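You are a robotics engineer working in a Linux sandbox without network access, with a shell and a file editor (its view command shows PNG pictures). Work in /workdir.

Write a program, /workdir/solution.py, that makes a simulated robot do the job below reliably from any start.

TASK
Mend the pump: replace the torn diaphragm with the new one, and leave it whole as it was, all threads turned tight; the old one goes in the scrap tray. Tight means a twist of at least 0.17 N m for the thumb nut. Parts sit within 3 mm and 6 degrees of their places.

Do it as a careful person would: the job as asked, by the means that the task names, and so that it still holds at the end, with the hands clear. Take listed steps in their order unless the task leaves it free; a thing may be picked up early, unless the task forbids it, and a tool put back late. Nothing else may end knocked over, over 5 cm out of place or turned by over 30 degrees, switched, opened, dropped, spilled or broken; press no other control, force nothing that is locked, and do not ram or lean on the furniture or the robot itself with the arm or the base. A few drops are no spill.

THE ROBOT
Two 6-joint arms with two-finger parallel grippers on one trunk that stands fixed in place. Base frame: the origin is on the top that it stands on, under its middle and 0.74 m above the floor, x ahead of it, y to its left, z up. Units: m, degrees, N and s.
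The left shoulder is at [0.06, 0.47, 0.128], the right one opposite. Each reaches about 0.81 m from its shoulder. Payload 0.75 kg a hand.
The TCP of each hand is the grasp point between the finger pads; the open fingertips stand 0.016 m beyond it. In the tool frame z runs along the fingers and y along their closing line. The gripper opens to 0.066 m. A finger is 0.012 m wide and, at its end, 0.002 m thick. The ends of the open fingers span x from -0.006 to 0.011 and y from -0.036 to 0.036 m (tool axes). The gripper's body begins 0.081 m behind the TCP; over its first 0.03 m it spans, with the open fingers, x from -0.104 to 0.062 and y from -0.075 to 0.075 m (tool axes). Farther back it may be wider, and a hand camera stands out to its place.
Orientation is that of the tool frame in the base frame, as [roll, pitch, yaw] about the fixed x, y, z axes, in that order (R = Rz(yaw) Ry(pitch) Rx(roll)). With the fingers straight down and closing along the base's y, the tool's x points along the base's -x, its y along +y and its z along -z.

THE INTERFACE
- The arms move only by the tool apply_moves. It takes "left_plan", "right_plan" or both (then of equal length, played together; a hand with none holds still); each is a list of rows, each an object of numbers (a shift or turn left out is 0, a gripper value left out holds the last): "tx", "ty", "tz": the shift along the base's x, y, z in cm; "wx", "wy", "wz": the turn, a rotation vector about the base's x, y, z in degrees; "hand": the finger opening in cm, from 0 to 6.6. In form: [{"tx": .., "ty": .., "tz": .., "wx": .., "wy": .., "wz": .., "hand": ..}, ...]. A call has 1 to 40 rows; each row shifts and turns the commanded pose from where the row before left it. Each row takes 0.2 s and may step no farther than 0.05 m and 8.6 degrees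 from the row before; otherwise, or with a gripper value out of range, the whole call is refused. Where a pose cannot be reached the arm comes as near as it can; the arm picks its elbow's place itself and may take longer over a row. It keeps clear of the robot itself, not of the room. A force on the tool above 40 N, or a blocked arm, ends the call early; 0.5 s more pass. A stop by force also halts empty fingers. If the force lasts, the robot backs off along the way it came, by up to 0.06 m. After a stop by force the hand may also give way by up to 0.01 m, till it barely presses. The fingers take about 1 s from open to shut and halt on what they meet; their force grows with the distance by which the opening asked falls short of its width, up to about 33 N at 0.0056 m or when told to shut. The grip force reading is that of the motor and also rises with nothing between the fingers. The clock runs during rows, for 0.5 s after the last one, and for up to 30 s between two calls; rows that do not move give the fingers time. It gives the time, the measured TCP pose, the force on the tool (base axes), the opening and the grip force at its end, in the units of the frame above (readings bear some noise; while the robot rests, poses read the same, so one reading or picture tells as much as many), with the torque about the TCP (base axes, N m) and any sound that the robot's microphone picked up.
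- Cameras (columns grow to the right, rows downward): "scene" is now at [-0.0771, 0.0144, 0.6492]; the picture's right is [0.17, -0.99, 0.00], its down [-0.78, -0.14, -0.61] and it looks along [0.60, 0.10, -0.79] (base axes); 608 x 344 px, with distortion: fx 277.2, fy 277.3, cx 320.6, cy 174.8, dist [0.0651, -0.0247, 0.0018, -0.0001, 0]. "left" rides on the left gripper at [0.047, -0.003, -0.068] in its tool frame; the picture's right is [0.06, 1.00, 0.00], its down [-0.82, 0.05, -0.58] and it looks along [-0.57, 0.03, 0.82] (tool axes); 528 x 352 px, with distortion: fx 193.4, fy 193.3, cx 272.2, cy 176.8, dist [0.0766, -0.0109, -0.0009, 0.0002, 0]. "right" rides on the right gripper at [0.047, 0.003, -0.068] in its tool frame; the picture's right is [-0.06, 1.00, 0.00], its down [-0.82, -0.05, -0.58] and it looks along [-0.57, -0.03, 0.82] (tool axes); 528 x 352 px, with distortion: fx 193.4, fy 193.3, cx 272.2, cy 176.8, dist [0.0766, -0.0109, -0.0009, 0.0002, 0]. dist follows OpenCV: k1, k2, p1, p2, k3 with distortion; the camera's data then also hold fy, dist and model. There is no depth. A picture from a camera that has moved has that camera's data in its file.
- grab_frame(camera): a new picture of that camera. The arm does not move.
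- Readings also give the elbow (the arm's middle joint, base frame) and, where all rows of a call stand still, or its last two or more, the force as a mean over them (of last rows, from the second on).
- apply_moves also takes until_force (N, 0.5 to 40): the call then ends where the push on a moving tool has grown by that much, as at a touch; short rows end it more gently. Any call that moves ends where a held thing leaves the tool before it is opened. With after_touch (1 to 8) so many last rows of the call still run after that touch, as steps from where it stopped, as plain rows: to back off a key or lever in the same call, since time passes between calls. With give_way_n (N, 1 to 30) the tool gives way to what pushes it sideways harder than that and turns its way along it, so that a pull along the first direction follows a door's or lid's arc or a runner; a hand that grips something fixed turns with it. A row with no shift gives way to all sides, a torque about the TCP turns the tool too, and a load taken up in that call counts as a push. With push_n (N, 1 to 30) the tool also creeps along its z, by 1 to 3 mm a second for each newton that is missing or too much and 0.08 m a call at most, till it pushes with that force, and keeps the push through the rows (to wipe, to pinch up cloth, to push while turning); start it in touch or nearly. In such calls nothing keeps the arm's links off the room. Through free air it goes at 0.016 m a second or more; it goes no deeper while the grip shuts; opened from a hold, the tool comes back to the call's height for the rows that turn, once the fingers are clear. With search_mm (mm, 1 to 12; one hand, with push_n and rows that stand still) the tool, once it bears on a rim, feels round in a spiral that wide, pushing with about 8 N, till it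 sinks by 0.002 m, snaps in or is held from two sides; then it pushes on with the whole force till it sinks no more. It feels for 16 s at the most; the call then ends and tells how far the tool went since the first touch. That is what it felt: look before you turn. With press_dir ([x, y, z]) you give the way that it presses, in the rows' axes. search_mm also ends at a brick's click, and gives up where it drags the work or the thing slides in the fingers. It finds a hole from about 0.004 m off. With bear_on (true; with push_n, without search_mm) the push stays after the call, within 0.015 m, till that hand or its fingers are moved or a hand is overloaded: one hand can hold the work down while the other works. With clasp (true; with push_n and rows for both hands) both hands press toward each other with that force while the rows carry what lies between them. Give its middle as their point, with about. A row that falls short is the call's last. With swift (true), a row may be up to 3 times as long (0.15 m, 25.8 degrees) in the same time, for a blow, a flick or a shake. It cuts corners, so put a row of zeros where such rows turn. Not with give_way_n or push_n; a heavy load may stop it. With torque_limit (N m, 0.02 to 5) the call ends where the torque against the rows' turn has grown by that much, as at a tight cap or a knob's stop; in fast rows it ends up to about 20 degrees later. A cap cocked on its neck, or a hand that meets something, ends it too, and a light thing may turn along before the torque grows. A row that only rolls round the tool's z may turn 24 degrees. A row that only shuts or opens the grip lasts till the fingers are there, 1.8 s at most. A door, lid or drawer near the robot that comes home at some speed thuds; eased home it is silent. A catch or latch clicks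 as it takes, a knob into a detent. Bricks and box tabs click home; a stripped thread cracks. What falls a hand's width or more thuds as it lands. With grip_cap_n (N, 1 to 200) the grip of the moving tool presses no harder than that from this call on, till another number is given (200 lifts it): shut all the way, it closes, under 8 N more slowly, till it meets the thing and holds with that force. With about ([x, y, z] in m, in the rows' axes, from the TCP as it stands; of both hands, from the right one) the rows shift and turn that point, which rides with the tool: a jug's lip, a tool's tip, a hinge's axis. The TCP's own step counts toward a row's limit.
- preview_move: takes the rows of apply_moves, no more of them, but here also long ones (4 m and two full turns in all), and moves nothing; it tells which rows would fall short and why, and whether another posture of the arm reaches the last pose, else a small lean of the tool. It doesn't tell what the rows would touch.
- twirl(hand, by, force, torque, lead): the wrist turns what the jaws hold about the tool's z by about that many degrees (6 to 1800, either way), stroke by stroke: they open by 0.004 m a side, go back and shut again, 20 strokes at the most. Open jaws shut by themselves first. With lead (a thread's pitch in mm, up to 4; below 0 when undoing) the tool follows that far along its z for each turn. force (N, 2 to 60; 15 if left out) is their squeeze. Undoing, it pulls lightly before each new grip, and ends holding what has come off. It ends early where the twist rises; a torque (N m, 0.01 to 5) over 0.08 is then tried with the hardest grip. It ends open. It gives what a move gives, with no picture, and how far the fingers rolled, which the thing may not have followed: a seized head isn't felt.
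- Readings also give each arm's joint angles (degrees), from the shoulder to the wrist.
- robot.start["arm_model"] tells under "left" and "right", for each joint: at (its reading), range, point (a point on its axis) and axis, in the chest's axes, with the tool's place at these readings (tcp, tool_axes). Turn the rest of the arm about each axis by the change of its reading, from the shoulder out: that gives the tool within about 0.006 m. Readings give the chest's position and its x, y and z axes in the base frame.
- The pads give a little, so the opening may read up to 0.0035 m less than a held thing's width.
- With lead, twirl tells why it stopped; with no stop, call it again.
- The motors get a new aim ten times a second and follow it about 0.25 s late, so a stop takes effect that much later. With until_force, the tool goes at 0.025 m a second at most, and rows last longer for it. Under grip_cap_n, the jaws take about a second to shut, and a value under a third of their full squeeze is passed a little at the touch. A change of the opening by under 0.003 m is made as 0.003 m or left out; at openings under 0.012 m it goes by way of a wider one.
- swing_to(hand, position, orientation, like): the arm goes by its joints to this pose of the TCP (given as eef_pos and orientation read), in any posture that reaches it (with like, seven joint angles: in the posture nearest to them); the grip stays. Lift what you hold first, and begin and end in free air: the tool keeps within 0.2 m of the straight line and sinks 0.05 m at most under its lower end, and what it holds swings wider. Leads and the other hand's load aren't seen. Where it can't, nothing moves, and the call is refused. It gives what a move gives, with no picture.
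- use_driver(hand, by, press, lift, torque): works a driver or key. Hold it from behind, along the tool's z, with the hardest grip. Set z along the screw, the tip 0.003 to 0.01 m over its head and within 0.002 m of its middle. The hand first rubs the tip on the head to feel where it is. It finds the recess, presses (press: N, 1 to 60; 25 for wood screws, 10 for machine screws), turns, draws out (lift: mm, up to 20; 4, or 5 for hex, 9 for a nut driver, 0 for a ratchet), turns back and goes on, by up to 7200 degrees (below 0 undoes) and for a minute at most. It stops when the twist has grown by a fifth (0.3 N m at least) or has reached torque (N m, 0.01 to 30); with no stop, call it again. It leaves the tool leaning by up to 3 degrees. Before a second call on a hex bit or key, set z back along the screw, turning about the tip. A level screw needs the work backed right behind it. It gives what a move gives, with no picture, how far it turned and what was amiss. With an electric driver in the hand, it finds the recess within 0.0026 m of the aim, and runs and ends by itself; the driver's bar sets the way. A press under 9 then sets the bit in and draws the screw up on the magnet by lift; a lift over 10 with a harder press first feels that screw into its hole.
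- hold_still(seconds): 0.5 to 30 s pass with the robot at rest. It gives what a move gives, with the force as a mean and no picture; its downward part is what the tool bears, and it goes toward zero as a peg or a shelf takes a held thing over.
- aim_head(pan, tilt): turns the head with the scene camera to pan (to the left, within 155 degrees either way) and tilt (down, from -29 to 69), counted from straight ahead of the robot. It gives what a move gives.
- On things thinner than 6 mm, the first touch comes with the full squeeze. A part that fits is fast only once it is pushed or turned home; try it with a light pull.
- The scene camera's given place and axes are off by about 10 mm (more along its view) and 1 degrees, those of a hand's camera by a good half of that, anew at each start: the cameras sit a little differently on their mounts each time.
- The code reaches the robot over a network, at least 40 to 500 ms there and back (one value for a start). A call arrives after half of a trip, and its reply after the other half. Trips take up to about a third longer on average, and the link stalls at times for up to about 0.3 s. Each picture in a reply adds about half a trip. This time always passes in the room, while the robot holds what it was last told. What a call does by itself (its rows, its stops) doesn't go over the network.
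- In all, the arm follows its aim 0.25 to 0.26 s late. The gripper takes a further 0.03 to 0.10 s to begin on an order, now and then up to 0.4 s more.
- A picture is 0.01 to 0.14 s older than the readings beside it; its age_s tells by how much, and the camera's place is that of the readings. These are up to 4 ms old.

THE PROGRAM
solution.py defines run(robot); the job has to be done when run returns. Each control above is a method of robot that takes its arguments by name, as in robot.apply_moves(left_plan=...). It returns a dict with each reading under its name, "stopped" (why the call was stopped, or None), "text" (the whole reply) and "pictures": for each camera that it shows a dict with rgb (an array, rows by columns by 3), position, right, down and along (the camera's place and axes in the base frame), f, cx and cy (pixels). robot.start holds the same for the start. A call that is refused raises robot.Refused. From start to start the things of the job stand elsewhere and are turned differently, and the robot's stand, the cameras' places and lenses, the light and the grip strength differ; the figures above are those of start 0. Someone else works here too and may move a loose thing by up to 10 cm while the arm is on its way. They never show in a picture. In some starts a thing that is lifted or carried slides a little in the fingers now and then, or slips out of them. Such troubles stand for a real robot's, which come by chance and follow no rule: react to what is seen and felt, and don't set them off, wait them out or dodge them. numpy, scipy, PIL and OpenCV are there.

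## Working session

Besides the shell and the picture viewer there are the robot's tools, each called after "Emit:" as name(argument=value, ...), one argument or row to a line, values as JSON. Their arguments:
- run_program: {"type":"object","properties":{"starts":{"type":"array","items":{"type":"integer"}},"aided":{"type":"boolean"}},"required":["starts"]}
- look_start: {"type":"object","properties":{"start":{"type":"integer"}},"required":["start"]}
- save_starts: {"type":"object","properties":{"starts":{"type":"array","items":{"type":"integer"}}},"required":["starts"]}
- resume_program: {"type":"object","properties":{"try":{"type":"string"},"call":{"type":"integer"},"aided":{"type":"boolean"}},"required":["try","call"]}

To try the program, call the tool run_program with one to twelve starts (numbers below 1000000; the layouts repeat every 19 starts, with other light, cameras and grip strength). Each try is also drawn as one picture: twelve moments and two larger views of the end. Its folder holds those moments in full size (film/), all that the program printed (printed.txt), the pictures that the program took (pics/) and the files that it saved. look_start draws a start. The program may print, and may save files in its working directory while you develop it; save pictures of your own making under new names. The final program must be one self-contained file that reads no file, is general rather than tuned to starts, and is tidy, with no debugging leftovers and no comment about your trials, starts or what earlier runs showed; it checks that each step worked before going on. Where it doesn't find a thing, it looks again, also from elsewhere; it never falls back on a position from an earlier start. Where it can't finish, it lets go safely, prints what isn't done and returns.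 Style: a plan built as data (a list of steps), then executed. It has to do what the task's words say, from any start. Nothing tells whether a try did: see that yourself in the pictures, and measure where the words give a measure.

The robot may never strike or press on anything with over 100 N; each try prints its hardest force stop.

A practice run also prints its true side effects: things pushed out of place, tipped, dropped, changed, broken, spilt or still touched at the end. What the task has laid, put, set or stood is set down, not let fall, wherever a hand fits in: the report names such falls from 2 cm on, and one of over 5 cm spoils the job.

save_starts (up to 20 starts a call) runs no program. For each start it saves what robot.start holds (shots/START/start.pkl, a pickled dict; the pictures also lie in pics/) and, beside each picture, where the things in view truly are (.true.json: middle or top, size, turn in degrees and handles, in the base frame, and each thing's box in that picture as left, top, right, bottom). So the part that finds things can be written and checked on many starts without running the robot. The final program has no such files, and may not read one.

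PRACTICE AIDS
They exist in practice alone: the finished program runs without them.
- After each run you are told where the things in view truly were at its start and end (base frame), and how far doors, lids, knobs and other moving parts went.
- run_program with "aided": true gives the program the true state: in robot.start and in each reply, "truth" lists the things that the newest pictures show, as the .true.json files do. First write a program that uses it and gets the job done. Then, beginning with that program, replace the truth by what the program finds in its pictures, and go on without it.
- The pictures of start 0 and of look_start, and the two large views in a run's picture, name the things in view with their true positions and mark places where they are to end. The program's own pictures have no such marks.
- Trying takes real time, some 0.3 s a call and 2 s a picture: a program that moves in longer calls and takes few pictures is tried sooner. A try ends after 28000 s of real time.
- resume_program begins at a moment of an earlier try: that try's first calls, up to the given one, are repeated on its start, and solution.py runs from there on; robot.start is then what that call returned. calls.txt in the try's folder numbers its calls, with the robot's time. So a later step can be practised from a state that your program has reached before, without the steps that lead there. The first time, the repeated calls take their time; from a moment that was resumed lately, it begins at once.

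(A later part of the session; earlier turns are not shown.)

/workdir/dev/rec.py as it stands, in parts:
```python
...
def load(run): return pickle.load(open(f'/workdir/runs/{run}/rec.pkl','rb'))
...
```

```bash
cd /workdir; sed -n 1,330p src/g_job.py
```

```text
# ---------------------------------------------------------------- the job

CARRY_FORCE, SPIN_FORCE, FULL_FORCE = 16, 10, 200
NUT_GRASP_HEIGHT = 0.160
TIGHT, AIMED_TWIST = 0.2, 0.25
PROBES = [(0, 0), (0, 0), *circle(0.0016, 6), *circle(0.003, 6)]


def grasp(kind, yaw, pitch=0.0):
    """The tool's pose on a thing, in the thing's frame."""
    tilted = upright(UP * kind.hold, yaw) @ frame(axes=turn((0, np.radians(pitch), 0)))
    return tilted @ fingers_down((0.002, 0, 0), 0)


class Job:
    """What is known of the bench, and the actions that the plan is made of."""

    def __init__(self, robot):
        self.robot = robot
        self.arms = [Arm(robot, side) for side in ("left", "right")]
        self.nuts = [Thing(f"{which} nut", NUT, seat) for which, seat in zip(("first", "second"), NUT_SEATS)]
        self.head = Thing("head", HEAD, HEAD_SEAT)
        self.torn = Thing("torn diaphragm", DIAPHRAGM, DIAPHRAGM_SEAT)
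        self.new = Thing("new diaphragm", DIAPHRAGM)
        self.things = [*self.nuts, self.head, self.torn, self.new]
        self.fitter = self.pump = self.tray = self.leaflet = self.free = None
        self.resting, self.calibrated = set(), set()

    # ---- getting about

    def other(self, arm):
        return self.arms[arm is self.arms[0]]

    def holder(self, thing):
        return next((arm for arm in self.arms if arm.load is thing), None)

    def assembly(self):
        return Shape((STAND, np.zeros(3)), *((t.kind.shape, t.seat) for t in self.things if t.seat is not None))

    def blocks(self, but=(), pump=True):
        placed = [(t.kind.shape, t.pose) for t in self.things if t.pose is not None and t not in but]
        placed += [(TRAY, self.tray)] * (TRAY not in but) + [(self.assembly(), self.pump)] * pump
        blocks = [Block(pose, *solid) for shape, pose in placed if pose is not None for solid in shape.solids()]
        return blocks + POLE + ([] if self.leaflet is None else leaflet_blocks(self.leaflet))

    def room(self, arm, poses, blocks, gap=0.066):
        """The clearance at the tightest of the poses; below zero if one is out of reach."""
        postures = [arm.posture(pose) for pose in poses]
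        return -1 if any(q is None for q in postures) else clearances(arm, postures, blocks, gap).min()

    def choose(self, arm, options, blocks, gap=0.066, least=0.004):
        """Of (tool pose, handicap, value) options, the value whose pose has most room, straight down to it."""
        best = (-np.inf, None)
        for pose, handicap, value in sorted(options, key=lambda option: option[1]):
            posture = arm.posture(pose)
            if posture is not None and 0.03 - handicap > best[0]:
                room = self.room(arm, [shifted(pose, UP * h) for h in (0, 0.02, 0.045)], blocks, gap)
                merit = min(room, 0.03) - handicap - 0.002 * abs(posture[5]) - 0.001 * abs(posture[5] - arm.joints[5])
                if room > least and merit > best[0]:
                    best = (merit, value)
        return best[1]

    def travel(self, arm, pose):
        if self.other(arm) not in self.resting:
            self.rest(self.other(arm))
        self.resting.discard(arm)
        self.journey(arm, pose)

    def journey(self, arm, pose):
        goal = arm.posture(pose)
        route = None if goal is None else best_route(arm, goal, self.blocks())
        if route is None:
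            raise Setback(f"the {arm.side} arm has no clear way")
        for joints in route:
            arm.sweep(joints)
            if np.linalg.norm(apart(arm.calibration.tool(joints), arm.pose)[:3]) > 0.02:
                arm.command = None
                raise Setback(f"the {arm.side} arm fell short")

    def rest(self, arm):
        if arm not in self.resting:
            self.journey(arm, fingers_down(arm.chain.shoulder * (1, 1, 0) + (0.24, 0, 0.335), 0))
            self.resting.add(arm)

    def rest_both(self):
        for arm in self.arms:
            self.rest(arm)

    # ---- looking from the head

    def scan(self, pans, tilt=62):
        views = []
        for pan in pans:
            self.robot.aim_head(pan=pan, tilt=tilt)
            views.append(View(self.robot.grab_frame(camera="scene")["pictures"]["scene"]))
        return views

    def find_leaflet(self):
        views = [View(self.robot.start["pictures"]["scene"])] + self.scan((-130, -65, 0, 65, 130))
        score, pose = search(views, leaflet_cues(), (0.1, 0), 0.75, 0.01, range(0, 360, 4), count=1)[0]
        self.leaflet = pose if score > 0.52 else None

    def spot(self, cues, step, yaws, least, views=(), fits=lambda pose: True):
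        """The likeliest pose of something on the bench, from more and more turns of the head."""
        for pans, tilt in ((None, 0), ((0,), 62), ((45, -45), 55), ((90, -90), 66)):
            if pans:
                self.rest_both()
                views = self.scan(pans, tilt)
            found = [hit for view in views for hit in search([view], cues, (0.2, 0), 0.62, step, yaws)
                     if hit[0] > least and fits(hit[1])]
            if found:
                return max(found, key=lambda hit: hit[0])[1]
        return None

    def find_tray(self, views=()):
        self.tray = self.spot(TRAY_CUES, 0.005, range(0, 180, 6), 0.4, views)
        if self.tray is None:
            raise Setback("the scrap tray is not to be seen")

    def survey(self):
        self.rest_both()
        views = self.scan((50, -50, 0))
        self.pump = self.spot(PUMP_CUES, 0.003, range(0, 360, 10), 0.62, views)
        if self.pump is None:
            raise Setback("the pump is not to be seen")
        self.find_tray(views)
        self.new.pose = self.spot(DIAPHRAGM.cues, 0.0025, DIAPHRAGM.yaws, 0.74, views, self.unclaimed(self.new))
        grid = level_grid((0.2, 0), 60, 0.01, 0.0)
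        green = sum(top_view([view], "green", grid)[0] for view in views) > 0.5
        green = cv2.morphologyEx(green.astype(np.uint8), cv2.MORPH_CLOSE, np.ones((2, 2), np.uint8))
        self.free = np.c_[grid[..., :2].reshape(-1, 2), cv2.distanceTransform(green, cv2.DIST_L2, 5).ravel() * 0.01]
        self.fitter = min(self.arms, key=lambda arm: np.linalg.norm(arm.chain.shoulder - self.pump[:3, 3]))

    def unclaimed(self, thing):
        """A test that a pose is not that of another thing, nor of a picture on the leaflet."""
        others = [t.pose for t in self.things if t is not thing and t.pose is not None]

        def fits(pose):
            on_paper = self.leaflet is not None and np.all(np.abs((inv(self.leaflet) @ pose)[:2, 3]) < (0.19, 0.08))
            return not on_paper and span(pose, self.pump) > 0.04 and all(span(pose, o) > 0.03 for o in others)
        return fits

    # ---- looking from a hand

    def look(self, arm):
        """A picture from the hand. The first also finds the camera's place against the fingers."""
        view = arm.look()
        for _ in range(0 if arm in self.calibrated else 1):
            fingers = View(view.picture)
            if not arm.observe(fingers, None, fingers_shape(arm.gap), least=0.55, tries=40):
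                return view
            self.calibrated.add(arm)
            view = arm.look()
        return view

    def see_pump(self, arm, view=None, least=0.6):
        fit = arm.observe(view or self.look(arm), "pump", self.assembly(), least=least)
        self.pump = arm.calibration.place("pump")
        return fit

    def measure_pump(self):
        """Look at the pump from several sides, which calibrates the fitting arm for the work on it."""
        arm, good = self.fitter, 0
        bearing = arm.chain.bearing(self.pump[:3, 3])
        for turned, back, height in ((0, 0.03, 0.25), (70, 0.03, 0.22), (140, 0.02, 0.2), (-60, 0.04, 0.2),
                                     (-130, 0.02, 0.2), (0, 0.05, 0.195), (35, 0.06, 0.23), (-30, 0.0, 0.22)):
            pose = fingers_down((*self.pump[:2, 3], height), bearing + turned) @ frame((back, 0, 0))
            if good == 6 or self.room(arm, [pose], self.blocks()) < 0.012:
                continue
            self.travel(arm, pose)
            view = self.look(arm)
            good += bool(self.see_pump(arm, view, 0.65) if good else self.first_sight(arm, view))
        if good < 3:
            raise Setback("the pump could not be measured")

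    def first_sight(self, arm, view):
        score, pose = search([view], PUMP_CUES, self.pump[:2, 3], 0.07, 0.002, range(0, 360, 6), count=1)[0]
        if score < 0.4:
            return None
        arm.calibration.expect("pump", pose, 0.002, 0.004)
        guess, spread = arm.calibration.predict("pump", arm.joints)
        fit = measure(view, self.assembly(), guess, spread, pinned=at(0.15, circle(0.02, 2)), tries=40)
        if fit.quality < 0.65:
            return None
        if arrow_shown(view, fit.pose @ upright((0, 0, 0), 180), 0.138) > arrow_shown(view, fit.pose, 0.138):
            arm.calibration.expect("pump", pose @ upright((0, 0, 0), 180), 0.002, 0.004)
            fit = fit._replace(pose=fit.pose @ upright((0, 0, 0), 180))
        return arm.observe(view, "pump", self.assembly(), at(0.15, circle(0.02, 2)), 0.65, 40)

    def see_loose(self, arm, thing, view, radius=0.13):
        """Search the picture round where a loose thing should be, and measure it. True if it is there."""
        kind, calibration = thing.kind, arm.calibration
        base, fits = thing.pose[2, 3], self.unclaimed(thing)
        for score, pose in search([view], kind.cues, thing.pose[:2, 3], radius, 0.0015, kind.yaws, base):
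            if score > 0.45 and fits(pose):
                calibration.expect("loose", pose, *((0.001, 0.004) if kind is NUT else (0.003, 0.01)))
                if self.track(arm, thing, view, at(kind.top, circle(0.015, 2))):
                    return True
        return False

    def track(self, arm, thing, view, pinned=None):
        """Measure a loose thing where the arm last saw it, and which way round it lies."""
        fit = arm.observe(view, "loose", thing.kind.shape, pinned)
        if fit:
            turns = [upright((0, 0, 0), angle) for angle in thing.kind.alike]
            right = max(turns, key=lambda t: thing.kind.mark(view, fit.pose @ t)) if thing.kind.mark else turns[0]
            thing.pose = arm.calibration.place("loose") @ right
        return fit

    def viewpoints(self, arm, place):
        """Clear tool poses, best first, from which the hand's camera sees a place on the bench."""
        options, blocks, pump = [], self.blocks(), self.assembly()
        for yaw, (back, height) in product(range(0, 360, 30), ((0.01, 0.11), (0.06, 0.11), (0.02, 0.17),
                                                               (0.1, 0.17), (0.03, 0.22), (0.14, 0.22))):
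            pose = fingers_down((*place[:2], height), yaw) @ frame((back, 0, 0))
            posture, eye = arm.posture(pose), (inv(self.pump) @ pose @ arm.calibration.mount())[:3, 3]
            patch = carry(inv(self.pump), at(0.015, circle(0.025, 6, place[:2])))
            if posture is not None:
                hidden = pump.hides(eye, patch, 0.003).mean()
                options.append((height + back + 0.02 * abs(posture[5]) + 0.4 * hidden, pose))
        return (pose for _, pose in sorted(options, key=lambda o: o[0]) if self.room(arm, [pose], blocks) > 0.02)

    def sight(self, arm, thing):
        """Go and look at a loose thing with a hand, from a second side if the first shows nothing."""
        tried = []
        for pose in self.viewpoints(arm, thing.pose[:3, 3]):
            if not tried or pose[2, 3] > 0.15 and abs(wrap(yaw_of(pose) - yaw_of(tried[0]))) > 80:
                tried.append(pose)
                self.travel(arm, pose)
                if self.see_loose(arm, thing, self.look(arm)):
                    return True
                if len(tried) == 2:
                    break
        return False

    def seek(self, thing):
        """Find a thing whose place is unknown."""
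        kind = thing.kind
        thing.pose = self.spot(kind.cues, 0.0025, kind.yaws, 0.7, fits=self.unclaimed(thing))
        if thing.pose is None:
            raise Setback(f"the {thing.name} is not to be seen")

    def see_grip(self, arm, view):
        """Measure how the load sits in the fingers. Returns how far that is from what was thought."""
        kind, mount = arm.load.kind, arm.calibration.mount()
        to_load, down, fits = np.kron(np.eye(2), arm.grip[:3, :3].T), -arm.pose[2, :3] * (1, 0, 1), []
        for slide, swing, handicap in ((0, 0.015, 0), (0.007, 0.015, 0.06), (0.007, 0.25, 0.15)):
            spread = np.diag(np.square([0.001, 0.001, 0.001, 0.015, swing, 0.04]))
            spread[:3, :3] += np.outer(down, down) * slide ** 2
            guess = inv(mount) @ shifted(arm.grip, down * slide)
            fit = measure(view, kind.shape, guess, to_load @ spread @ to_load.T, tries=24 if slide else 6)
            fits.append((fit.quality - handicap, fit))
            if fits[-1][0] > 0.72:
                break
        fit = max(fits, key=lambda scored: scored[0])[1]
        if fit.quality < 0.55:
            raise Setback(f"the {arm.load.name} does not show well in the fingers")
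        before, arm.grip = arm.grip, mount @ fit.pose
        return np.linalg.norm(apart(arm.grip, before) * (1, 1, 1, 0.03, 0.03, 0.03))

    # ---- taking and laying down

    def close_on(self, arm, thing, pose):
        """Shut the fingers on a thing that lies between them at this pose."""
        arm.fingers(0, CARRY_FORCE)
        if abs(arm.gap - thing.kind.width) > 0.004:
            arm.fingers(thing.kind.opening)
            raise Setback(f"the fingers missed the {thing.name}")
        arm.load, arm.grip = thing, inv(arm.pose) @ pose
        arm.grip[1, 3] = 0
        thing.pose = None

    def let_go(self, arm, rise):
        thing, arm.load = arm.load, None
        arm.fingers(thing.kind.opening)
        arm.move(shifted(arm.pose, UP * rise))

    def descend(self, arm, pose, top):
        """Bring the open fingers down round something whose top is at this height."""
        arm.move(above := shifted(pose, UP * max(top + 0.022 - pose[2, 3], 0)))
        arm.settle(above, 0.0008, 0.002)
        if arm.lower(pose) > 0.004:
            raise Setback("the fingers met something on the way down")
        arm.settle(pose, 0.0007)

    def grasp_for(self, arm, thing, pose):
        options = [(pose @ grasp(thing.kind, yaw, pitch), abs(pitch) * 0.001, grasp(thing.kind, yaw, pitch))
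                   for yaw, pitch in product(thing.kind.grasps, (0, -18, 18, -32, 32))]
        return self.choose(arm, options, self.blocks(but=[thing]), thing.kind.opening)

    def take_up(self, thing, first):
        """Pick a loose thing off the bench, with the first arm if it can."""
        if thing.pose is None:
            self.seek(thing)
        reach = {arm: span(frame(arm.chain.shoulder), thing.pose) for arm in self.arms}
        for arm in sorted(self.arms, key=lambda arm: reach[arm] - 0.15 * (arm is first and reach[arm] < 0.54)):
            if reach[arm] > 0.68:
                continue
            if not self.sight(arm, thing):
                thing.pose = None
                raise Setback(f"the {thing.name} is not where it was")
            if (hold := self.grasp_for(arm, thing, thing.pose)) is not None:
                break
        else:
            raise Setback(f"no hand can get at the {thing.name}")
        planned = thing.pose
        self.travel(arm, shifted(planned @ hold, UP * 0.045))
        arm.fingers(thing.kind.opening)
        view = self.look(arm)
        if not (self.track(arm, thing, view) or self.see_loose(arm, thing, view)) or span(planned, thing.pose) > 0.012:
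            raise Setback(f"the {thing.name} has been moved")
        hold = min((grasp_turn @ hold for grasp_turn in (upright((0, 0, 0), a) for a in range(0, 360, 30))),
                   key=lambda h: np.linalg.norm(apart(thing.pose @ h, arm.pose)[3:]))
        self.descend(arm, thing.pose @ hold, thing.pose[2, 3] + thing.kind.top)
        if not self.track(arm, thing, self.look(arm)):
            raise Setback(f"the {thing.name} is not between the fingers")
        self.close_on(arm, thing, thing.pose)
        arm.move(shifted(arm.pose, UP * 0.04))
        self.see_grip(arm, self.look(arm))

    def take_off(self, thing):
        """Draw the head or the diaphragm up off the studs."""
        arm, kind = self.fitter, thing.kind
        options = [(self.pump @ frame(thing.seat) @ grasp(kind, yaw), 0, frame(thing.seat) @ grasp(kind, yaw))
                   for yaw in kind.grasps]
        if (hold := self.choose(arm, options, self.blocks(pump=False))) is None:
            raise Setback(f"there is no room to take the {thing.name}")
        self.travel(arm, shifted(self.pump @ hold, UP * (STUD_TIP + 0.04 - hold[2, 3])))
        arm.fingers(kind.opening)
        self.see_pump(arm)
```

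```bash
cd /workdir; sed -n 330,640p src/g_job.py; cat src/h_plan.py; cat dev/tail.py
```

```text
        self.see_pump(arm)
        self.descend(arm, self.pump @ hold, STUD_TIP)
        self.see_pump(arm)
        self.close_on(arm, thing, self.pump @ frame(thing.seat))
        self.draw_off(arm)

    def draw_off(self, arm):
        thing = arm.load
        thing.seat = None
        arm.move(shifted(arm.pose, UP * (STUD_TIP + 0.018 - (arm.pose @ arm.grip)[2, 3])), 0.004, free=False)
        self.see_grip(arm, self.look(arm))

    def fetch(self, thing, arm):
        """Get a thing squarely into this arm's fingers, by way of the bench if it needs both arms."""
        for _ in range(5):
            if thing.seat is not None:
                self.take_off(thing)
            elif not self.holder(thing):
                self.take_up(thing, arm)
            if arm.load is thing and lean_of(fingers_down((0, 0, 0), 0) @ arm.grip) < 9:
                return
            self.lay_down(thing, arm)
        raise Setback(f"the {thing.name} could not be brought into the {arm.side} hand")

    def parking(self, arm, thing, taker):
        """A clear pose on the bench that this arm can lay a thing at and the taker can take it from."""
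        places, room = self.free[:, :2], self.free[:, 2]
        for other in (self.tray, self.pump, *(t.pose for t in self.things)):
            if other is not None:
                room = np.minimum(room, np.linalg.norm(places - other[:2, 3], axis=1) - 0.045)
        reach = {a: np.linalg.norm(places - a.chain.shoulder[:2], axis=1) for a in self.arms}
        cost = np.linalg.norm(places - arm.pose[:2, 3], axis=1) * 0.5 + 4 * np.maximum(0.11 - room, 0)
        cost += 3 * np.maximum(np.maximum(reach[arm], reach[taker]) - 0.47, 0) + np.maximum(0.1 - places[:, 0], 0)
        cost += 0.15 * ramp(reach[self.other(arm)], 0.66, 0.56) * (taker is arm)
        usable = (room > 0.045) & (np.maximum(reach[arm], reach[taker]) < 0.575) & (reach[arm] > 0.24)
        blocks = self.blocks()
        for index in sorted(np.flatnonzero(usable), key=cost.__getitem__)[:400:2]:
            poses = [upright((*places[index], 0), yaw) for yaw in range(0, 360, 30)]
            pose = self.choose(arm, [(p @ inv(arm.grip), 0, p) for p in poses], blocks, least=0.012)
            holds = [] if pose is None else [pose @ grasp(thing.kind, yaw) for yaw in thing.kind.grasps]
            if self.choose(taker, [(hold, 0, True) for hold in holds], blocks, least=0.012):
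                return pose
        raise Setback(f"there is no clear place for the {thing.name}")

    def set_down(self, arm, pose):
        """Lower the load from just above a pose till it bears, let go, and see that it stands there."""
        thing = arm.load
        arm.move(shifted(pose, UP * 0.012) @ inv(arm.grip))
        height = arm.lower(shifted(pose, UP * -0.012) @ inv(arm.grip)) - 0.012
        if abs(height) > 0.009:
            arm.move(shifted(arm.pose, UP * 0.04))
            raise Setback(f"the {thing.name} did not come to rest as expected")
        thing.pose = upright((*(arm.pose @ arm.grip)[:2, 3], pose[2, 3]), yaw_of(arm.pose @ arm.grip))
        self.let_go(arm, 0.05)
        arm.calibration.expect("loose", thing.pose, 0.002, 0.005)
        if not self.track(arm, thing, self.look(arm)):
            raise Setback(f"the {thing.name} does not lie as it was laid")

    def lay_down(self, thing, taker):
        arm = self.holder(thing)
        pose = self.parking(arm, thing, taker)
        self.travel(arm, shifted(pose, UP * 0.045) @ inv(arm.grip))
        view = self.look(arm)
        self.see_grip(arm, view)
        self.mask_load(arm, view)
        green, shown = top_view([view], "green", level_grid(pose[:2, 3], 8, 0.004, 0.003))
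        if np.mean((green < 0.2) & (shown > 0)) > 0.08:
            self.free[:, 2] = np.minimum(self.free[:, 2], np.linalg.norm(self.free[:, :2] - pose[:2, 3], axis=1) - 0.03)
            raise Setback("something lies at the chosen place")
        self.set_down(arm, pose)

    def mask_load(self, arm, view):
        for shape, pose in arm.covers():
            for centre, half, rounding in shape.solids():
                corners = view.project(carry(pose, shell(centre - half - rounding - 0.002, centre + half + rounding + 0.002)))
                cv2.fillConvexPoly(view.mask, cv2.convexHull(corners.astype(np.int32)), 1)

    def lay_aside(self, thing):
        if thing.seat is not None:
            self.undo(thing) if thing.kind is NUT else self.take_off(thing)
        if self.holder(thing):
            self.lay_down(thing, self.fitter)

    def see_tray(self, arm):
        """Look at the tray from one side, where the load does not hide it."""
        stands = [fingers_down((*self.tray[:2, 3], 0.2), yaw) @ frame((-0.01, side, 0))
                  for yaw, side in product(range(0, 360, 30), (-0.16, 0.16))]
        stand = self.choose(arm, [(pose, 0.1 * span(pose, arm.pose), pose) for pose in stands], self.blocks())
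        if stand is None:
            raise Setback("the tray is out of reach")
        self.travel(arm, stand)
        view = self.look(arm)
        self.see_grip(arm, view)
        self.mask_load(arm, view)
        score, seen = search([view], TRAY_CUES, self.tray[:2, 3], 0.13, 0.002, range(0, 180, 3), count=1)[0]
        if score < 0.55:
            self.find_tray()
            raise Setback("the tray is not where it was")
        moved, self.tray = span(seen, self.tray), seen
        if moved > 0.04:
            raise Setback("the tray has been moved")

    def scrap(self, thing):
        """Lay a thing in the middle of the tray."""
        reach = {arm: span(frame(arm.chain.shoulder), self.tray) for arm in self.arms}
        arm = self.fitter if reach[self.fitter] < 0.54 else min(self.arms, key=reach.get)
        self.fetch(thing, arm)
        self.see_tray(arm)
        places = [self.tray @ upright((x, 0, TRAY_FLOOR), yaw) for x in (0, -0.015, 0.015) for yaw in range(0, 360, 90)]
        options = [(p @ inv(arm.grip), span(p, self.tray) * 0.5, p) for p in places]
        if (pose := self.choose(arm, options, self.blocks(but=[TRAY]))) is None:
            raise Setback("the tray is out of reach")
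        self.travel(arm, shifted(pose, UP * 0.05) @ inv(arm.grip))
        self.see_grip(arm, self.look(arm))
        self.set_down(arm, pose)

    # ---- fitting

    def fit(self, thing, seat):
        """Put a part over the studs and carry it down to its seat."""
        arm, kind = self.fitter, thing.kind
        self.fetch(thing, arm)
        places = [upright(seat, yaw) for yaw in kind.same]
        options = [(self.pump @ place @ inv(arm.grip), 0, place) for place in places]
        if (place := self.choose(arm, options, self.blocks(pump=False), arm.gap)) is None:
            self.lay_down(thing, arm)
            raise Setback(f"there is no room to fit the {thing.name} as it is held")

        def tool(height, aside=(0, 0)):
            return self.pump @ shifted(place, (*aside, height - seat[2])) @ inv(arm.grip)

        self.travel(arm, tool(STUD_TIP + 0.02))
        for aside in PROBES:
            for _ in range(3):
                view = self.look(arm)
                slid = self.see_grip(arm, view)
                self.see_pump(arm, view, 0.7)
                near = np.linalg.norm(apart(tool(STUD_TIP + 0.004, aside), arm.pose)[:3]) < 0.003
                if not near:
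                    arm.move(tool(STUD_TIP + 0.004, aside), 0.005)
                arm.settle(tool(STUD_TIP + 0.004, aside))
                if near and slid < 0.0008:
                    break
            if arm.lower(tool(STUD_TIP - 0.006, aside)) < 0.0035:
                break
            arm.move(tool(STUD_TIP + 0.004, aside), 0.004, free=False)
        else:
            raise Setback(f"the {thing.name} does not go over the studs")
        arm.lower(tool(seat[2] - 0.004, aside))
        self.see_grip(arm, self.look(arm))
        if (inv(self.pump) @ arm.pose @ arm.grip)[2, 3] > seat[2] + 0.003:
            self.draw_off(arm)
            raise Setback(f"the {thing.name} does not go down to its seat")
        thing.seat = seat
        self.let_go(arm, STUD_TIP + 0.04 - arm.pose[2, 3])
        self.check_seat(thing)

    def check_seat(self, thing):
        """See that a part sits on its seat; if it does not, treat it as loose."""
        arm, kind = self.fitter, thing.kind
        view = self.look(arm)
        self.see_pump(arm, view)
        seated = inv(view.place) @ self.pump @ frame(thing.seat)
        errors = [0.0007, 0.0007, 0.003, 0.03, 0.03, 0.002 if kind is NUT else 0.03]
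        fit = measure(view, kind.shape, seated, np.diag(np.square(errors)))
        miss = untwist(inv(seated) @ fit.pose)
        if fit.quality < 0.45 or np.abs(miss[:3]).max() > 0.003:
            raise Setback(f"the {thing.name} does not show on its seat")

    # ---- the nuts

    def on_nut(self, nut, roll, offset=0.0):
        """The tool's pose round a nut at a roll of the wrist, with the nut this far along the pads."""
        place = carry(self.pump, np.r_[nut.seat[:2], NUT_GRASP_HEIGHT])
        yaw = self.fitter.chain.bearing(place) + roll - yaw_of(self.pump)
        return frame(place, self.pump[:3, :3]) @ fingers_down((0, 0, 0), yaw) @ frame((-offset, 0, 0))

    def stroke_ends(self, nut):
        """The widest range of rolls over which the hand on a nut keeps clear."""
        arm, blocks = self.fitter, self.blocks(pump=False)
        runs = [list(rolls) for clear, rolls in groupby(
            range(-140, 141, 10), lambda roll: self.room(arm, [self.on_nut(nut, roll)], blocks, 0.035) > 0.004) if clear]
        widest = max(runs, key=len, default=[])
        if len(widest) < 8:
            raise Setback(f"there is no room to turn the {nut.name}")
        return widest[0], widest[-1]

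    def reach_nut(self, nut, roll, offset=0.0):
        arm = self.fitter
        if span(arm.pose, self.on_nut(nut, roll)) > 0.008 or arm.pose[2, 3] > NUT_GRASP_HEIGHT + 0.01:
            self.travel(arm, shifted(self.on_nut(nut, roll, offset), UP * 0.03))
            arm.fingers(NUT.opening)
            self.see_pump(arm)
            self.descend(arm, self.on_nut(nut, roll, offset), nut.seat[2] + NUT.top)
        else:
            arm.roll(roll, 0.034)
        arm.settle(self.on_nut(nut, arm.rolled, offset))

    def grip_nut(self, nut, force):
        self.fitter.fingers(0, force)
        if abs(self.fitter.gap - NUT.width) > 0.004:
            self.fitter.fingers(NUT.opening)
            raise Setback(f"the fingers missed the {nut.name}")

    def undo(self, nut):
        """Break a nut loose, spin it up the stud and lift it off."""
        arm = self.fitter
        low, high = self.stroke_ends(nut)
        for _ in range(3):
            self.reach_nut(nut, (low + high) / 2 - 20, 0.003)
            self.grip_nut(nut, FULL_FORCE)
            for _ in range(4):
                arm.roll(arm.rolled + 10)
            loose = abs(arm.twist) < 0.12
            arm.fingers(0.034)
            if loose:
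                break
        else:
            raise Setback(f"the {nut.name} does not come loose")
        needed = THREAD_TURNS * (1 - (nut.seat[2] - NUT_SEATS[0][2]) / THREAD_LENGTH) + 0.6
        for stroke in range(1, int(2.5 * THREAD_TURNS * 360 / (high - low))):
            self.reach_nut(nut, low)
            self.grip_nut(nut, CARRY_FORCE)
            arm.roll(high)
            turns = (high - low) / 360
            nut.seat = np.r_[nut.seat[:2], min(nut.seat[2] + turns / THREAD_TURNS * THREAD_LENGTH,
                                               NUT_SEATS[0][2] + THREAD_LENGTH)]
            if stroke * turns > needed and self.comes_off(nut):
                return
            arm.fingers(0.034)
        raise Setback(f"the {nut.name} does not come off")

    def comes_off(self, nut):
        """Try a light pull on a nut, and go on lifting if it follows."""
        arm, start = self.fitter, self.fitter.pose
        grip = inv(start) @ self.pump @ frame(nut.seat)
        arm.move(shifted(start, UP * 0.005), 0.002, free=False)
        if arm.pose[2, 3] - start[2, 3] < 0.0025:
            return False
        arm.load, arm.grip = nut, grip
        self.draw_off(arm)
        return True

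    def put_nut_on(self, nut):
        if nut.seat is None:
            taken = [other.seat[:2] for other in self.nuts if other.seat is not None]
            seat = next(s for s in NUT_SEATS if not any(np.allclose(s[:2], t) for t in taken))
            self.fit(nut, seat + UP * THREAD_LENGTH)

    def run_down(self, nut):
        """Spin a nut down till it bears on the head."""
        arm = self.fitter
        low, high = self.stroke_ends(nut)
        for _ in range(int(2.5 * THREAD_TURNS * 360 / (high - low))):
            self.reach_nut(nut, high)
            self.grip_nut(nut, SPIN_FORCE)
            free = arm.roll(low, torque_limit=0.07)
            arm.fingers(0.034)
            if not free:
                nut.seat = np.r_[nut.seat[:2], NUT_SEATS[0][2]]
                return
        raise Setback(f"the {nut.name} does not run down")

    def tighten(self, nut):
        """Turn a nut in small steps till the twist, less the wrist's own friction, is well past tight."""
        arm, best = self.fitter, 0
        low, high = self.stroke_ends(nut)
        for _ in range(6):
            self.reach_nut(nut, (low + high) / 2 + 30, 0.003)
            arm.roll(arm.rolled - 8)
            idle, begun = arm.twist, arm.rolled
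            self.grip_nut(nut, FULL_FORCE)
            twist_now = 0
            while twist_now < AIMED_TWIST and begun - arm.rolled < 35 and twist_now > best - 0.06 - 9 * (twist_now == 0):
                arm.roll(np.degrees(arm.command[5]) * arm.chain.anticlockwise - np.clip((AIMED_TWIST - twist_now) * 40, 1.5, 5))
                twist_now = arm.twist - idle
                best = max(best, twist_now)
            arm.fingers(0.034)
            if best > AIMED_TWIST:
                break
        arm.fingers(NUT.opening)
        arm.move(shifted(arm.pose, UP * 0.035))
        if best < TIGHT:
            raise Setback(f"the {nut.name} does not get tight")
        self.check_seat(nut)

    # ---- when something goes wrong

    def recover(self, setback):
        """Bring the records up to date and the hands out of contact."""
        for arm in self.arms:
            if arm.load and isinstance(setback, Lost):
                arm.load.pose, arm.load = upright((*arm.pose[:2, 3], 0)), None
            if arm not in self.resting and not arm.load:
                arm.fingers(DIAPHRAGM.opening if arm.gap > 0.045 or arm.pose[2, 3] > 0.175 else NUT.opening)
                arm.move(shifted(arm.pose, UP * 0.03))

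    def give_up(self):
        for action in [lambda t=t: self.holder(t) and self.lay_down(t, self.holder(t)) for t in self.things] + [
                lambda arm=arm: self.rest(arm) for arm in self.arms]:
            try:
                action()
            except (Setback, self.robot.Refused) as trouble:
                print("while letting go:", trouble)


# ---------------------------------------------------------------- the plan

Step = namedtuple("Step", "words action arguments")
ATTEMPTS = 6


def make_plan(job):
    first, second = job.nuts
    return [
        Step("find the leaflet, to keep clear of it", job.find_leaflet, ()),
        Step("find the pump, the tray and the new diaphragm", job.survey, ()),
        Step("measure the pump", job.measure_pump, ()),
        Step("take the first nut off", job.lay_aside, (first,)),
        Step("take the second nut off", job.lay_aside, (second,)),
        Step("take the head off", job.lay_aside, (job.head,)),
        Step("put the torn diaphragm in the scrap tray", job.scrap, (job.torn,)),
        Step("fit the new diaphragm", job.fit, (job.new, DIAPHRAGM_SEAT)),
        Step("put the head back", job.fit, (job.head, HEAD_SEAT)),
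        Step("put the first nut on", job.put_nut_on, (first,)),
        Step("run the first nut down", job.run_down, (first,)),
        Step("put the second nut on", job.put_nut_on, (second,)),
        Step("run the second nut down", job.run_down, (second,)),
        Step("tighten the first nut", job.tighten, (first,)),
        Step("tighten the second nut", job.tighten, (second,)),
        Step("take the hands clear", job.rest_both, ()),
    ]


def carry_out(job, step):
    """Do a step, going at it again after each setback. True if it worked."""
    setback = None
    for _ in range(ATTEMPTS):
        try:
            if setback:
                job.recover(setback)
            step.action(*step.arguments)
            return True
        except (Setback, job.robot.Refused) as trouble:
            print(f"{step.words}: {trouble}")
            setback = trouble
    return False


def run(robot):
    job = Job(robot)
    plan = make_plan(job)
    for index, step in enumerate(plan):
        if not carry_out(job, step):
            job.give_up()
            print("Not done:", "; ".join(left.words for left in plan[index:]))
            return
    print("The pump is mended.")

# ---- development only
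import pickle as _pickle, time as _time, functools as _ft, os as _os
np.set_printoptions(precision=1, suppress=True, linewidth=220)
_T={}; _LOG=[]; _OUT=[]; _FITS=[]
_MM=np.r_[[1e3]*3,[57.3]*3]
def _say(*a): _OUT.append('%4d '%len(_LOG)+' '.join(str(x) for x in a))
class _Rec:
    def __init__(s,robot): s._r=robot; s.start=robot.start; s.Refused=robot.Refused
    def __getattr__(s,name):
        def call(**kw):
            t=_time.time()
            try: r=getattr(s._r,name)(**kw); _T[name]=_T.get(name,0)+_time.time()-t
            except s.Refused as e:
                _LOG.append((name,kw,str(e))); raise
            _LOG.append((name,kw,r))
            if r.get('stopped'): _say('   STOPPED',name,r['stopped'])
            extra=[l for l in r['text'].split('\n') if 'sound' in l.lower() or 'heard' in l.lower()]
            if extra: _say('   SOUND',extra)
            return r
        return call
def _wrap(cls,name,after=None,before=None):
    f=getattr(cls,name) if cls else globals()[name]
    @_ft.wraps(f)
    def g(*a,**k):
        if before: before(*a,**k)
        r=f(*a,**k)
        if after: after(r,*a,**k)
        return r
    setattr(cls,name,g) if cls else globals().__setitem__(name,g)
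def _nm(x): return getattr(x,'name',None) or getattr(x,'side',None) or ''
def _p(P): return 'None' if P is None else '%s y%.1f l%.1f'%(P[:3,3]*1e3,yaw_of(P),lean_of(P))
def _F(arm):
    r=_LOG[-1][2]; return 'F%s'%np.array(r[arm.side+'_force'])
def _truth(name):
    for n,k,r in _LOG[::-1]:
        if n=='grab_frame': return [(t['centre'],t['yaw'],t['tilt']) for t in r.get('truth') or [] if t['name']==name]
for _n in 'take_up take_off fetch lay_down scrap fit undo run_down tighten seek sight measure_pump survey recover set_down check_seat close_on'.split():
    _wrap(Job,_n,before=lambda s,*a,_n=_n,**k:_say('>',_n,*[_nm(x) for x in a if _nm(x)]))
def _m(r,view,shape,guess,spread,*a,**k):
    _say('      fit#%d q%.2f'%(len(_FITS),r.quality),untwist(inv(guess)@r.pose)*_MM); _FITS.append((view,shape,r,a[0] if a else ()))
_wrap(None,'measure',_m)
_wrap(None,'search',lambda r,*a,**k:_say('      search',*['%.2f %s'%(s,_p(P)) for s,P in r[:2]]))
_wrap(None,'best_route',lambda r,arm,*a:_say('    route',arm.side,r and [(arm.chain.pose(q)[:3,3]*1e3).round() for q in r]))
_wrap(Arm,'settle',lambda r,a,P,*x:_say('    settle',apart(a.pose,P)*_MM))
_wrap(Arm,'lower',lambda r,a,P:_say('    lower',apart(a.pose,P)*_MM,_F(a)))
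_wrap(Arm,'roll',lambda r,a,*x,**k:_say('    roll %.0f'%a.rolled,'Mz',a.twist,'gap',a.gap,r) if len(x)<2 else None)
_wrap(Job,'see_grip',lambda r,s,a,v:_say('    grip',untwist(a.grip@frame(axes=np.diag([-1.,1,-1])))*_MM,'gap',a.gap,'world',_p(a.pose@a.grip)))
_wrap(Job,'track',lambda r,s,a,t,v,*x:_say('    track',t.name,_p(t.pose),r and t.kind.mark and [round(float(t.kind.mark(v,r.pose@upright((0,0,0),k))),2) for k in t.kind.alike]))
_wrap(Job,'measure_pump',lambda r,s:_say('    pump',_p(s.pump),np.degrees(s.fitter.calibration.state[:6]),s.fitter.calibration.state[6:12]*_MM))
import copy as _copy
_SNAPS={}; _JOB=[]
def _snap(job):
    return _copy.deepcopy(dict(arms=[dict(cal={k:getattr(a.calibration,k) for k in ('state','spread','anchors','nominal_mount')},fr=vars(a.friction),load=a.load and a.load.name,
        **{k:getattr(a,k) for k in ('command','way','grip','joints','gap')},resting=a in job.resting,calibrated=a in job.calibrated) for a in job.arms],
        things=[{k:v for k,v in vars(t).items() if k!='kind'} for t in job.things],fitter=job.fitter and job.fitter.side,**{k:getattr(job,k) for k in ('pump','tray','leaflet')}))
def _restore(job,s,live=False):
    s=_copy.deepcopy(s)
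    for t,d in zip(job.things,s['things']): vars(t).update(d)
    job.resting.clear(); job.calibrated.clear()
    for a,d in zip(job.arms,s['arms']):
        vars(a.calibration).update(d['cal']); vars(a.friction).update(d['fr']); a.load=next((t for t in job.things if t.name==d['load']),None)
        for k in ('command','way','grip')+(() if live else ('joints','gap')): setattr(a,k,d[k])
        if d['resting']: job.resting.add(a)
        if d['calibrated']: job.calibrated.add(a)
    job.fitter=next((a for a in job.arms if a.side==s['fitter']),None)
    for k in ('pump','tray','leaflet'): setattr(job,k,s[k])
_wrap(Job,'__init__',lambda r,s,*a:_JOB.append(s))
_wrap(Arm,'look',lambda r,a:_SNAPS.__setitem__(('look',len(_LOG)),_snap(_JOB[-1])))
_wrap(None,'carry_out',before=lambda job,step:(_say('STEP',step.words),_SNAPS.__setitem__(('step',len(_LOG)),_snap(job))))
_run=run
def run(robot):
    t=_time.time()
    try: _run(_Rec(robot))
    finally:
        if not _os.environ.get('REPLAY'):
            open('trace.txt','w').write('\n'.join(_OUT)+'\n'); _pickle.dump((robot.start,_LOG),open('rec.pkl','wb')); _pickle.dump((_SNAPS,_JOB[-1].free),open('snaps.pkl','wb'))
        print('calls',len(_LOG),'real %.0f s'%(_time.time()-t),{k:round(v) for k,v in _T.items()},'cpu %.0f'%_time.process_time())
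```

```bash
cd /workdir; cat dev/off.py dev/t9.py; ls runs | tail -8; ls runs/028_start0; nproc; free -g | head -2; python - <<'E'
import pickle
s,L=pickle.load(open('runs/028_start0/rec.pkl','rb'))
for i,(n,k,r) in enumerate(L):
    if isinstance(r,dict) and (r.get('stopped') or 'left the' in r['text']): print(i,n,repr(r['stopped']),r['left_finger_gap'],r['left_eef_pos'],[l for l in r['text'].split('\n') if 'left the' in l or 'sound' in l])
i=[i for i,x in enumerate(L) if x[0]=='grab_frame'][20]
print(L[i][2]['text'][:1500]); print(L[i][2].keys()); print(L[i-1][2]['text'][:1800])
E
```

```text
# offline access to a run's pictures with the present code
import os,pickle,numpy as np,cv2; os.environ['REPLAY']='1'
exec(compile(open('/workdir/dev/pump.py').read()+open('/workdir/dev/tail.py').read(),'sol','exec'))
class Run:
    def __init__(s,run):
        d=f'/workdir/runs/{run}/'; s.start,s.L=pickle.load(open(d+'rec.pkl','rb')); s.snaps,s.free=pickle.load(open(d+'snaps.pkl','rb')); s.Refused=KeyError
        s.job=Job(s); s.job.free=s.free; s.looks=sorted(n for k,n in s.snaps if k=='look')
    def grab_frame(s,camera): return s.L[s.n-1][2]
    def at(s,n):
        s.n=n; _restore(s.job,s.snaps['look',n]); arm=s.job.arms[s.L[n-1][1]['camera']=='right']; return arm,arm.look()
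    def truth(s,name): return [t for t in s.L[s.n-1][2].get('truth') or [] if name in t['name']]
def draw(view,shape,pose,covers=(),z=4,img=None,col=(255,0,255)):
    img=cv2.resize(view.picture['rgb'][...,::-1],None,fx=z,fy=z,interpolation=cv2.INTER_CUBIC) if img is None else img
    for p in visible_edges(view,shape,pose,covers)[1]: cv2.circle(img,tuple(np.rint((p+.5)*z-.5).astype(int).tolist()),1,col,-1)
    return img
def crop(img,c,r,z=4):
    x,y=np.rint(np.array(c)*z).astype(int); return cv2.getRectSubPix(img,(2*r*z,2*r*z),(float(x),float(y)))
def grid(ims,cols,name):
    ims=ims+[ims[0]*0]*(-len(ims)%cols); cv2.imwrite('/workdir/pics/'+name,np.vstack([np.hstack(ims[i:i+cols]) for i in range(0,len(ims),cols)]))
def flush():
    print('\n'.join(_OUT)); _OUT.clear()
import pickle,numpy as np,time
np.set_printoptions(precision=2,suppress=True,linewidth=200)
for f in ('a_geometry','b_search','c_edges','d_parts','e_arm'): exec(open(f'/workdir/src/{f}.py').read().replace("    return None if poses is None else poses[scores.argmax()]","    globals()['SC']=scores\n    return None if poses is None else poses[scores.argmax()]"))
for run in ('028_start0','029_start1','029_start7'):
    st,L=pickle.load(open(f'/workdir/runs/{run}/rec.pkl','rb')); snaps,_=pickle.load(open(f'/workdir/runs/{run}/snaps.pkl','rb'))
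    class R:
        start=st
        def grab_frame(camera): return L[n-1][2]
    arms=[Arm(R,s) for s in ('left','right')]
    for k,n in snaps:
        if k!='look': continue
        i=L[n-1][1]['camera']=='right'; a=arms[i]; d=snaps[k,n]['arms'][i]; vars(a.calibration).update(d['cal']); a.joints=d['joints']; a.gap=d['gap']
        if d['load']: continue
        view=a.look()
        for t in L[n-1][2]['truth']:
            c=np.array(t.get('centre',[0,0,1]))
            if 'nut' in t['name'] and c[2]<0.02 and np.linalg.norm(view.place[:3,3]-c)<0.25:
                px=np.rint(view.pixels(c[None])[0]).astype(int)
                if not(10<px[0]<518 and 10<px[1]<340) or view.mask[px[1],px[0]]: continue
                hits=search([view],NUT.cues,c[:2],0.13,0.0015,[0],count=2); hit=min(hits,key=lambda h:span(h[1],frame(c)))
                t0=time.time(); P=likeliest_lie([view],hit[1][:3,3])
                print(run,n,'true',t['tilt'],'blob %.2f d%.0f'%(hit[0],span(hit[1],frame(c))*1e3),'other %.2f'%[h for h in hits if h is not hit][0][0],P is not None and (round(lean_of(P)),round(np.degrees(np.arctan2(P[1,2],P[0,2])))),np.array([SC[0],SC[1:25].max(),SC[25:49].max(),SC[49]]),'rev %.2f'%SC[25+(SC[25:49].argmax()+12)%24],'%.2fs'%(time.time()-t0))
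026_start16
026_start17
026_start18
026_start23
027_start0
028_start0
029_start1
029_start7
calls.txt
film
film.png
pics
printed.txt
rec.pkl
snaps.pkl
solution.py
trace.txt
2
               total        used        free      shared  buff/cache   available
Mem:               3           0           3           0           0           3
133 apply_moves 'stopped in row 9 (left hand): the held thing left the tool; the commanded pose is now the measured one' 0.0099 [0.2033, 0.2862, 0.0586] ['stopped in row 9 (left hand): the held thing left the tool; the commanded pose is now the measured one']
355 apply_moves 'stopped in row 4 (right hand): the held thing left the tool; the commanded pose is now the measured one' 0.0661 [0.2865, 0.4678, 0.3351] ['stopped in row 4 (right hand): the held thing left the tool; the commanded pose is now the measured one']
taken
dict_keys(['stopped', 'text', 'taken', 'truth', 'pictures'])
time_s: 380.8
left_eef_pos: [0.3463, 0.35, 0.0805]
left_orientation: [-179.3, -5.4, 169.9]
left_force: [-0.2, 0.2, -2.6]
left_mean force: [-0.35, -0.15, -3.14]
left_torque: [-0.06, -0.09, -0.03]
left_finger_gap: 0.0422
left_gripper_force: 0.1
left_joint angles: [21.6, 1.5, 0.0, 117.9, 2.0, 65.9, 10.6]
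left_elbow: [0.1222, 0.445, 0.4259]
right_eef_pos: [0.301, -0.4695, 0.3359]
right_orientation: [-179.9, -0.1, -179.9]
right_force: [0.3, 0.0, -0.2]
right_mean force: [0.24, 0.1, -0.19]
right_torque: [0.02, 0.06, -0.02]
right_finger_gap: 0.0661
right_gripper_force: 0.1
right_joint angles: [0.2, -18.7, 0.0, 88.3, -0.1, 110.5, 0.0]
right_elbow: [0.02, -0.47, 0.4309]
left joints allow a turn about the tool's z of: [180.0, -160.0]
chest position: [0.0001, 0.0001, 0.1282]
chest axes: [[1.0, 0.0, 0.0], [0.0, 1.0, 0.0], [0.0, 0.0, 1.0]]
head pan, tilt: [-0.1, 61.9]
```

```bash
cd /workdir/dev; python t9.py 2>&1 | tail -50; cat ../runs/028_start0/printed.txt | tail -30
```

```text
028_start0 241 true 0 blob 1.01 d6 other 0.06 (0, 0) [1.18 1.07 0.91 1.16] rev 0.89 0.04s
028_start0 502 true 90 blob 1.00 d6 other 0.10 (90, 135) [0.42 0.51 0.62 0.47] rev 0.49 0.04s
028_start0 502 true 0 blob 1.01 d9 other 0.08 (0, 0) [1.61 1.51 1.53 1.47] rev 1.52 0.04s
028_start0 506 true 90 blob 1.01 d6 other 0.11 (90, 135) [0.71 0.78 0.85 0.76] rev 0.76 0.04s
028_start0 517 true 90 blob 1.01 d9 other 0.12 (90, 135) [1.12 1.15 1.26 1.14] rev 1.14 0.04s
028_start0 522 true 90 blob 1.01 d7 other 0.07 (90, 135) [0.49 0.57 0.7  0.54] rev 0.56 0.04s
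028_start0 526 true 90 blob 1.01 d6 other 0.10 (90, 135) [0.74 0.8  0.86 0.79] rev 0.78 0.04s
028_start0 531 true 90 blob 1.01 d7 other 0.08 (90, 135) [0.51 0.59 0.66 0.56] rev 0.57 0.04s
028_start0 535 true 90 blob 1.01 d6 other 0.11 (90, 135) [0.69 0.75 0.88 0.74] rev 0.74 0.04s
028_start0 535 true 0 blob 1.00 d5 other 0.11 (180, 0) [0.68 0.64 0.64 0.72] rev 0.64 0.04s
028_start0 545 true 90 blob 1.01 d9 other 0.12 (90, 135) [1.1  1.16 1.19 1.13] rev 1.13 0.04s
028_start0 550 true 90 blob 1.01 d7 other 0.08 (90, 135) [0.52 0.61 0.67 0.57] rev 0.59 0.04s
028_start0 554 true 90 blob 1.01 d7 other 0.10 (90, 135) [0.7  0.76 0.89 0.75] rev 0.75 0.04s
028_start0 562 true 90 blob 1.01 d9 other 0.12 (90, 135) [1.1  1.15 1.17 1.13] rev 1.13 0.05s
028_start0 567 true 90 blob 1.01 d7 other 0.08 (90, 135) [0.46 0.54 0.61 0.5 ] rev 0.53 0.05s
028_start0 571 true 90 blob 1.01 d6 other 0.11 (90, 135) [0.72 0.78 0.85 0.77] rev 0.76 0.04s
028_start0 571 true 0 blob 0.85 d4 other 0.11 (180, 0) [0.54 0.5  0.5  0.58] rev 0.50 0.04s
028_start0 579 true 90 blob 1.01 d9 other 0.13 (90, 135) [1.07 1.14 1.2  1.11] rev 1.11 0.04s
028_start0 584 true 90 blob 1.01 d7 other 0.07 (90, 135) [0.48 0.57 0.66 0.53] rev 0.56 0.04s
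028_start0 588 true 90 blob 1.01 d6 other 0.10 (90, 135) [0.71 0.77 0.84 0.76] rev 0.76 0.05s
028_start0 596 true 90 blob 1.01 d9 other 0.12 (90, 135) [1.1  1.16 1.23 1.13] rev 1.12 0.05s
029_start1 156 true 0 blob 1.01 d10 other 0.04 (0, 0) [1.24 1.13 1.03 1.21] rev 1.00 0.05s
029_start1 295 true 0 blob 1.01 d6 other 0.04 (180, 0) [1.14 1.06 1.06 1.15] rev 1.05 0.04s
029_start1 295 true 0 blob 1.01 d8 other 0.04 (180, 0) [1.19 1.08 0.98 1.2 ] rev 0.96 0.04s
029_start1 333 true 0 blob 1.01 d7 other 0.04 (0, 0) [1.49 1.41 1.4  1.42] rev 1.39 0.05s
029_start7 153 true 0 blob 0.98 d8 other 0.10 (180, 0) [0.77 0.65 0.56 0.77] rev 0.54 0.04s
029_start7 302 true 0 blob 0.98 d9 other 0.04 (180, 0) [0.63 0.53 0.5  0.65] rev 0.45 0.04s
029_start7 388 true 0 blob 1.01 d2 other 0.06 (0, 0) [1.67 1.62 1.62 1.54] rev 1.62 0.04s
029_start7 423 true 0 blob 0.94 d2 other 0.53 (0, 0) [1.88 1.78 1.79 1.64] rev 1.76 0.04s
029_start7 430 true 0 blob 0.73 d5 other 0.82 (0, 0) [1.97 1.9  1.91 1.73] rev 1.89 0.04s
029_start7 552 true 0 blob 0.87 d8 other 0.10 False [0. 0. 0. 0.] rev 0.00 0.04s
029_start7 556 true 0 blob 1.01 d7 other 0.11 (180, 0) [0.82 0.75 0.67 0.82] rev 0.60 0.05s
029_start7 563 true 0 blob 1.01 d2 other 0.25 (0, 0) [1.4  1.28 1.24 1.26] rev 1.18 0.04s
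029_start7 563 true 0 blob 0.91 d7 other 0.37 (45, 30) [0.74 0.79 0.77 0.68] rev 0.75 0.05s
029_start7 684 true 0 blob 0.87 d7 other 0.05 False [0. 0. 0. 0.] rev 0.00 0.04s
029_start7 688 true 0 blob 1.01 d7 other 0.04 (180, 0) [0.81 0.73 0.7  0.82] rev 0.66 0.04s
029_start7 696 true 0 blob 1.01 d3 other 0.04 (0, 0) [1.43 1.31 1.26 1.26] rev 1.20 0.04s
take the first nut off: the first nut left the fingers
take the second nut off: the second nut does not show well in the fingers
take the second nut off: the second nut does not lie as it was laid
put the torn diaphragm in the scrap tray: the tray has been moved
put the torn diaphragm in the scrap tray: the tray has been moved
put the torn diaphragm in the scrap tray: the tray has been moved
fit the new diaphragm: the new diaphragm left the fingers
put the first nut on: the first nut is not between the fingers
put the first nut on: the first nut has been moved
put the first nut on: the first nut is not between the fingers
put the first nut on: the first nut is not between the fingers
put the first nut on: the first nut is not between the fingers
put the first nut on: the first nut is not between the fingers
Not done: put the first nut on; run the first nut down; put the second nut on; run the second nut down; tighten the first nut; tighten the second nut; take the hands clear
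calls 599 real 558 s {'aim_head': 8, 'grab_frame': 42, 'swing_to': 2, 'apply_moves': 477} cpu 30
```

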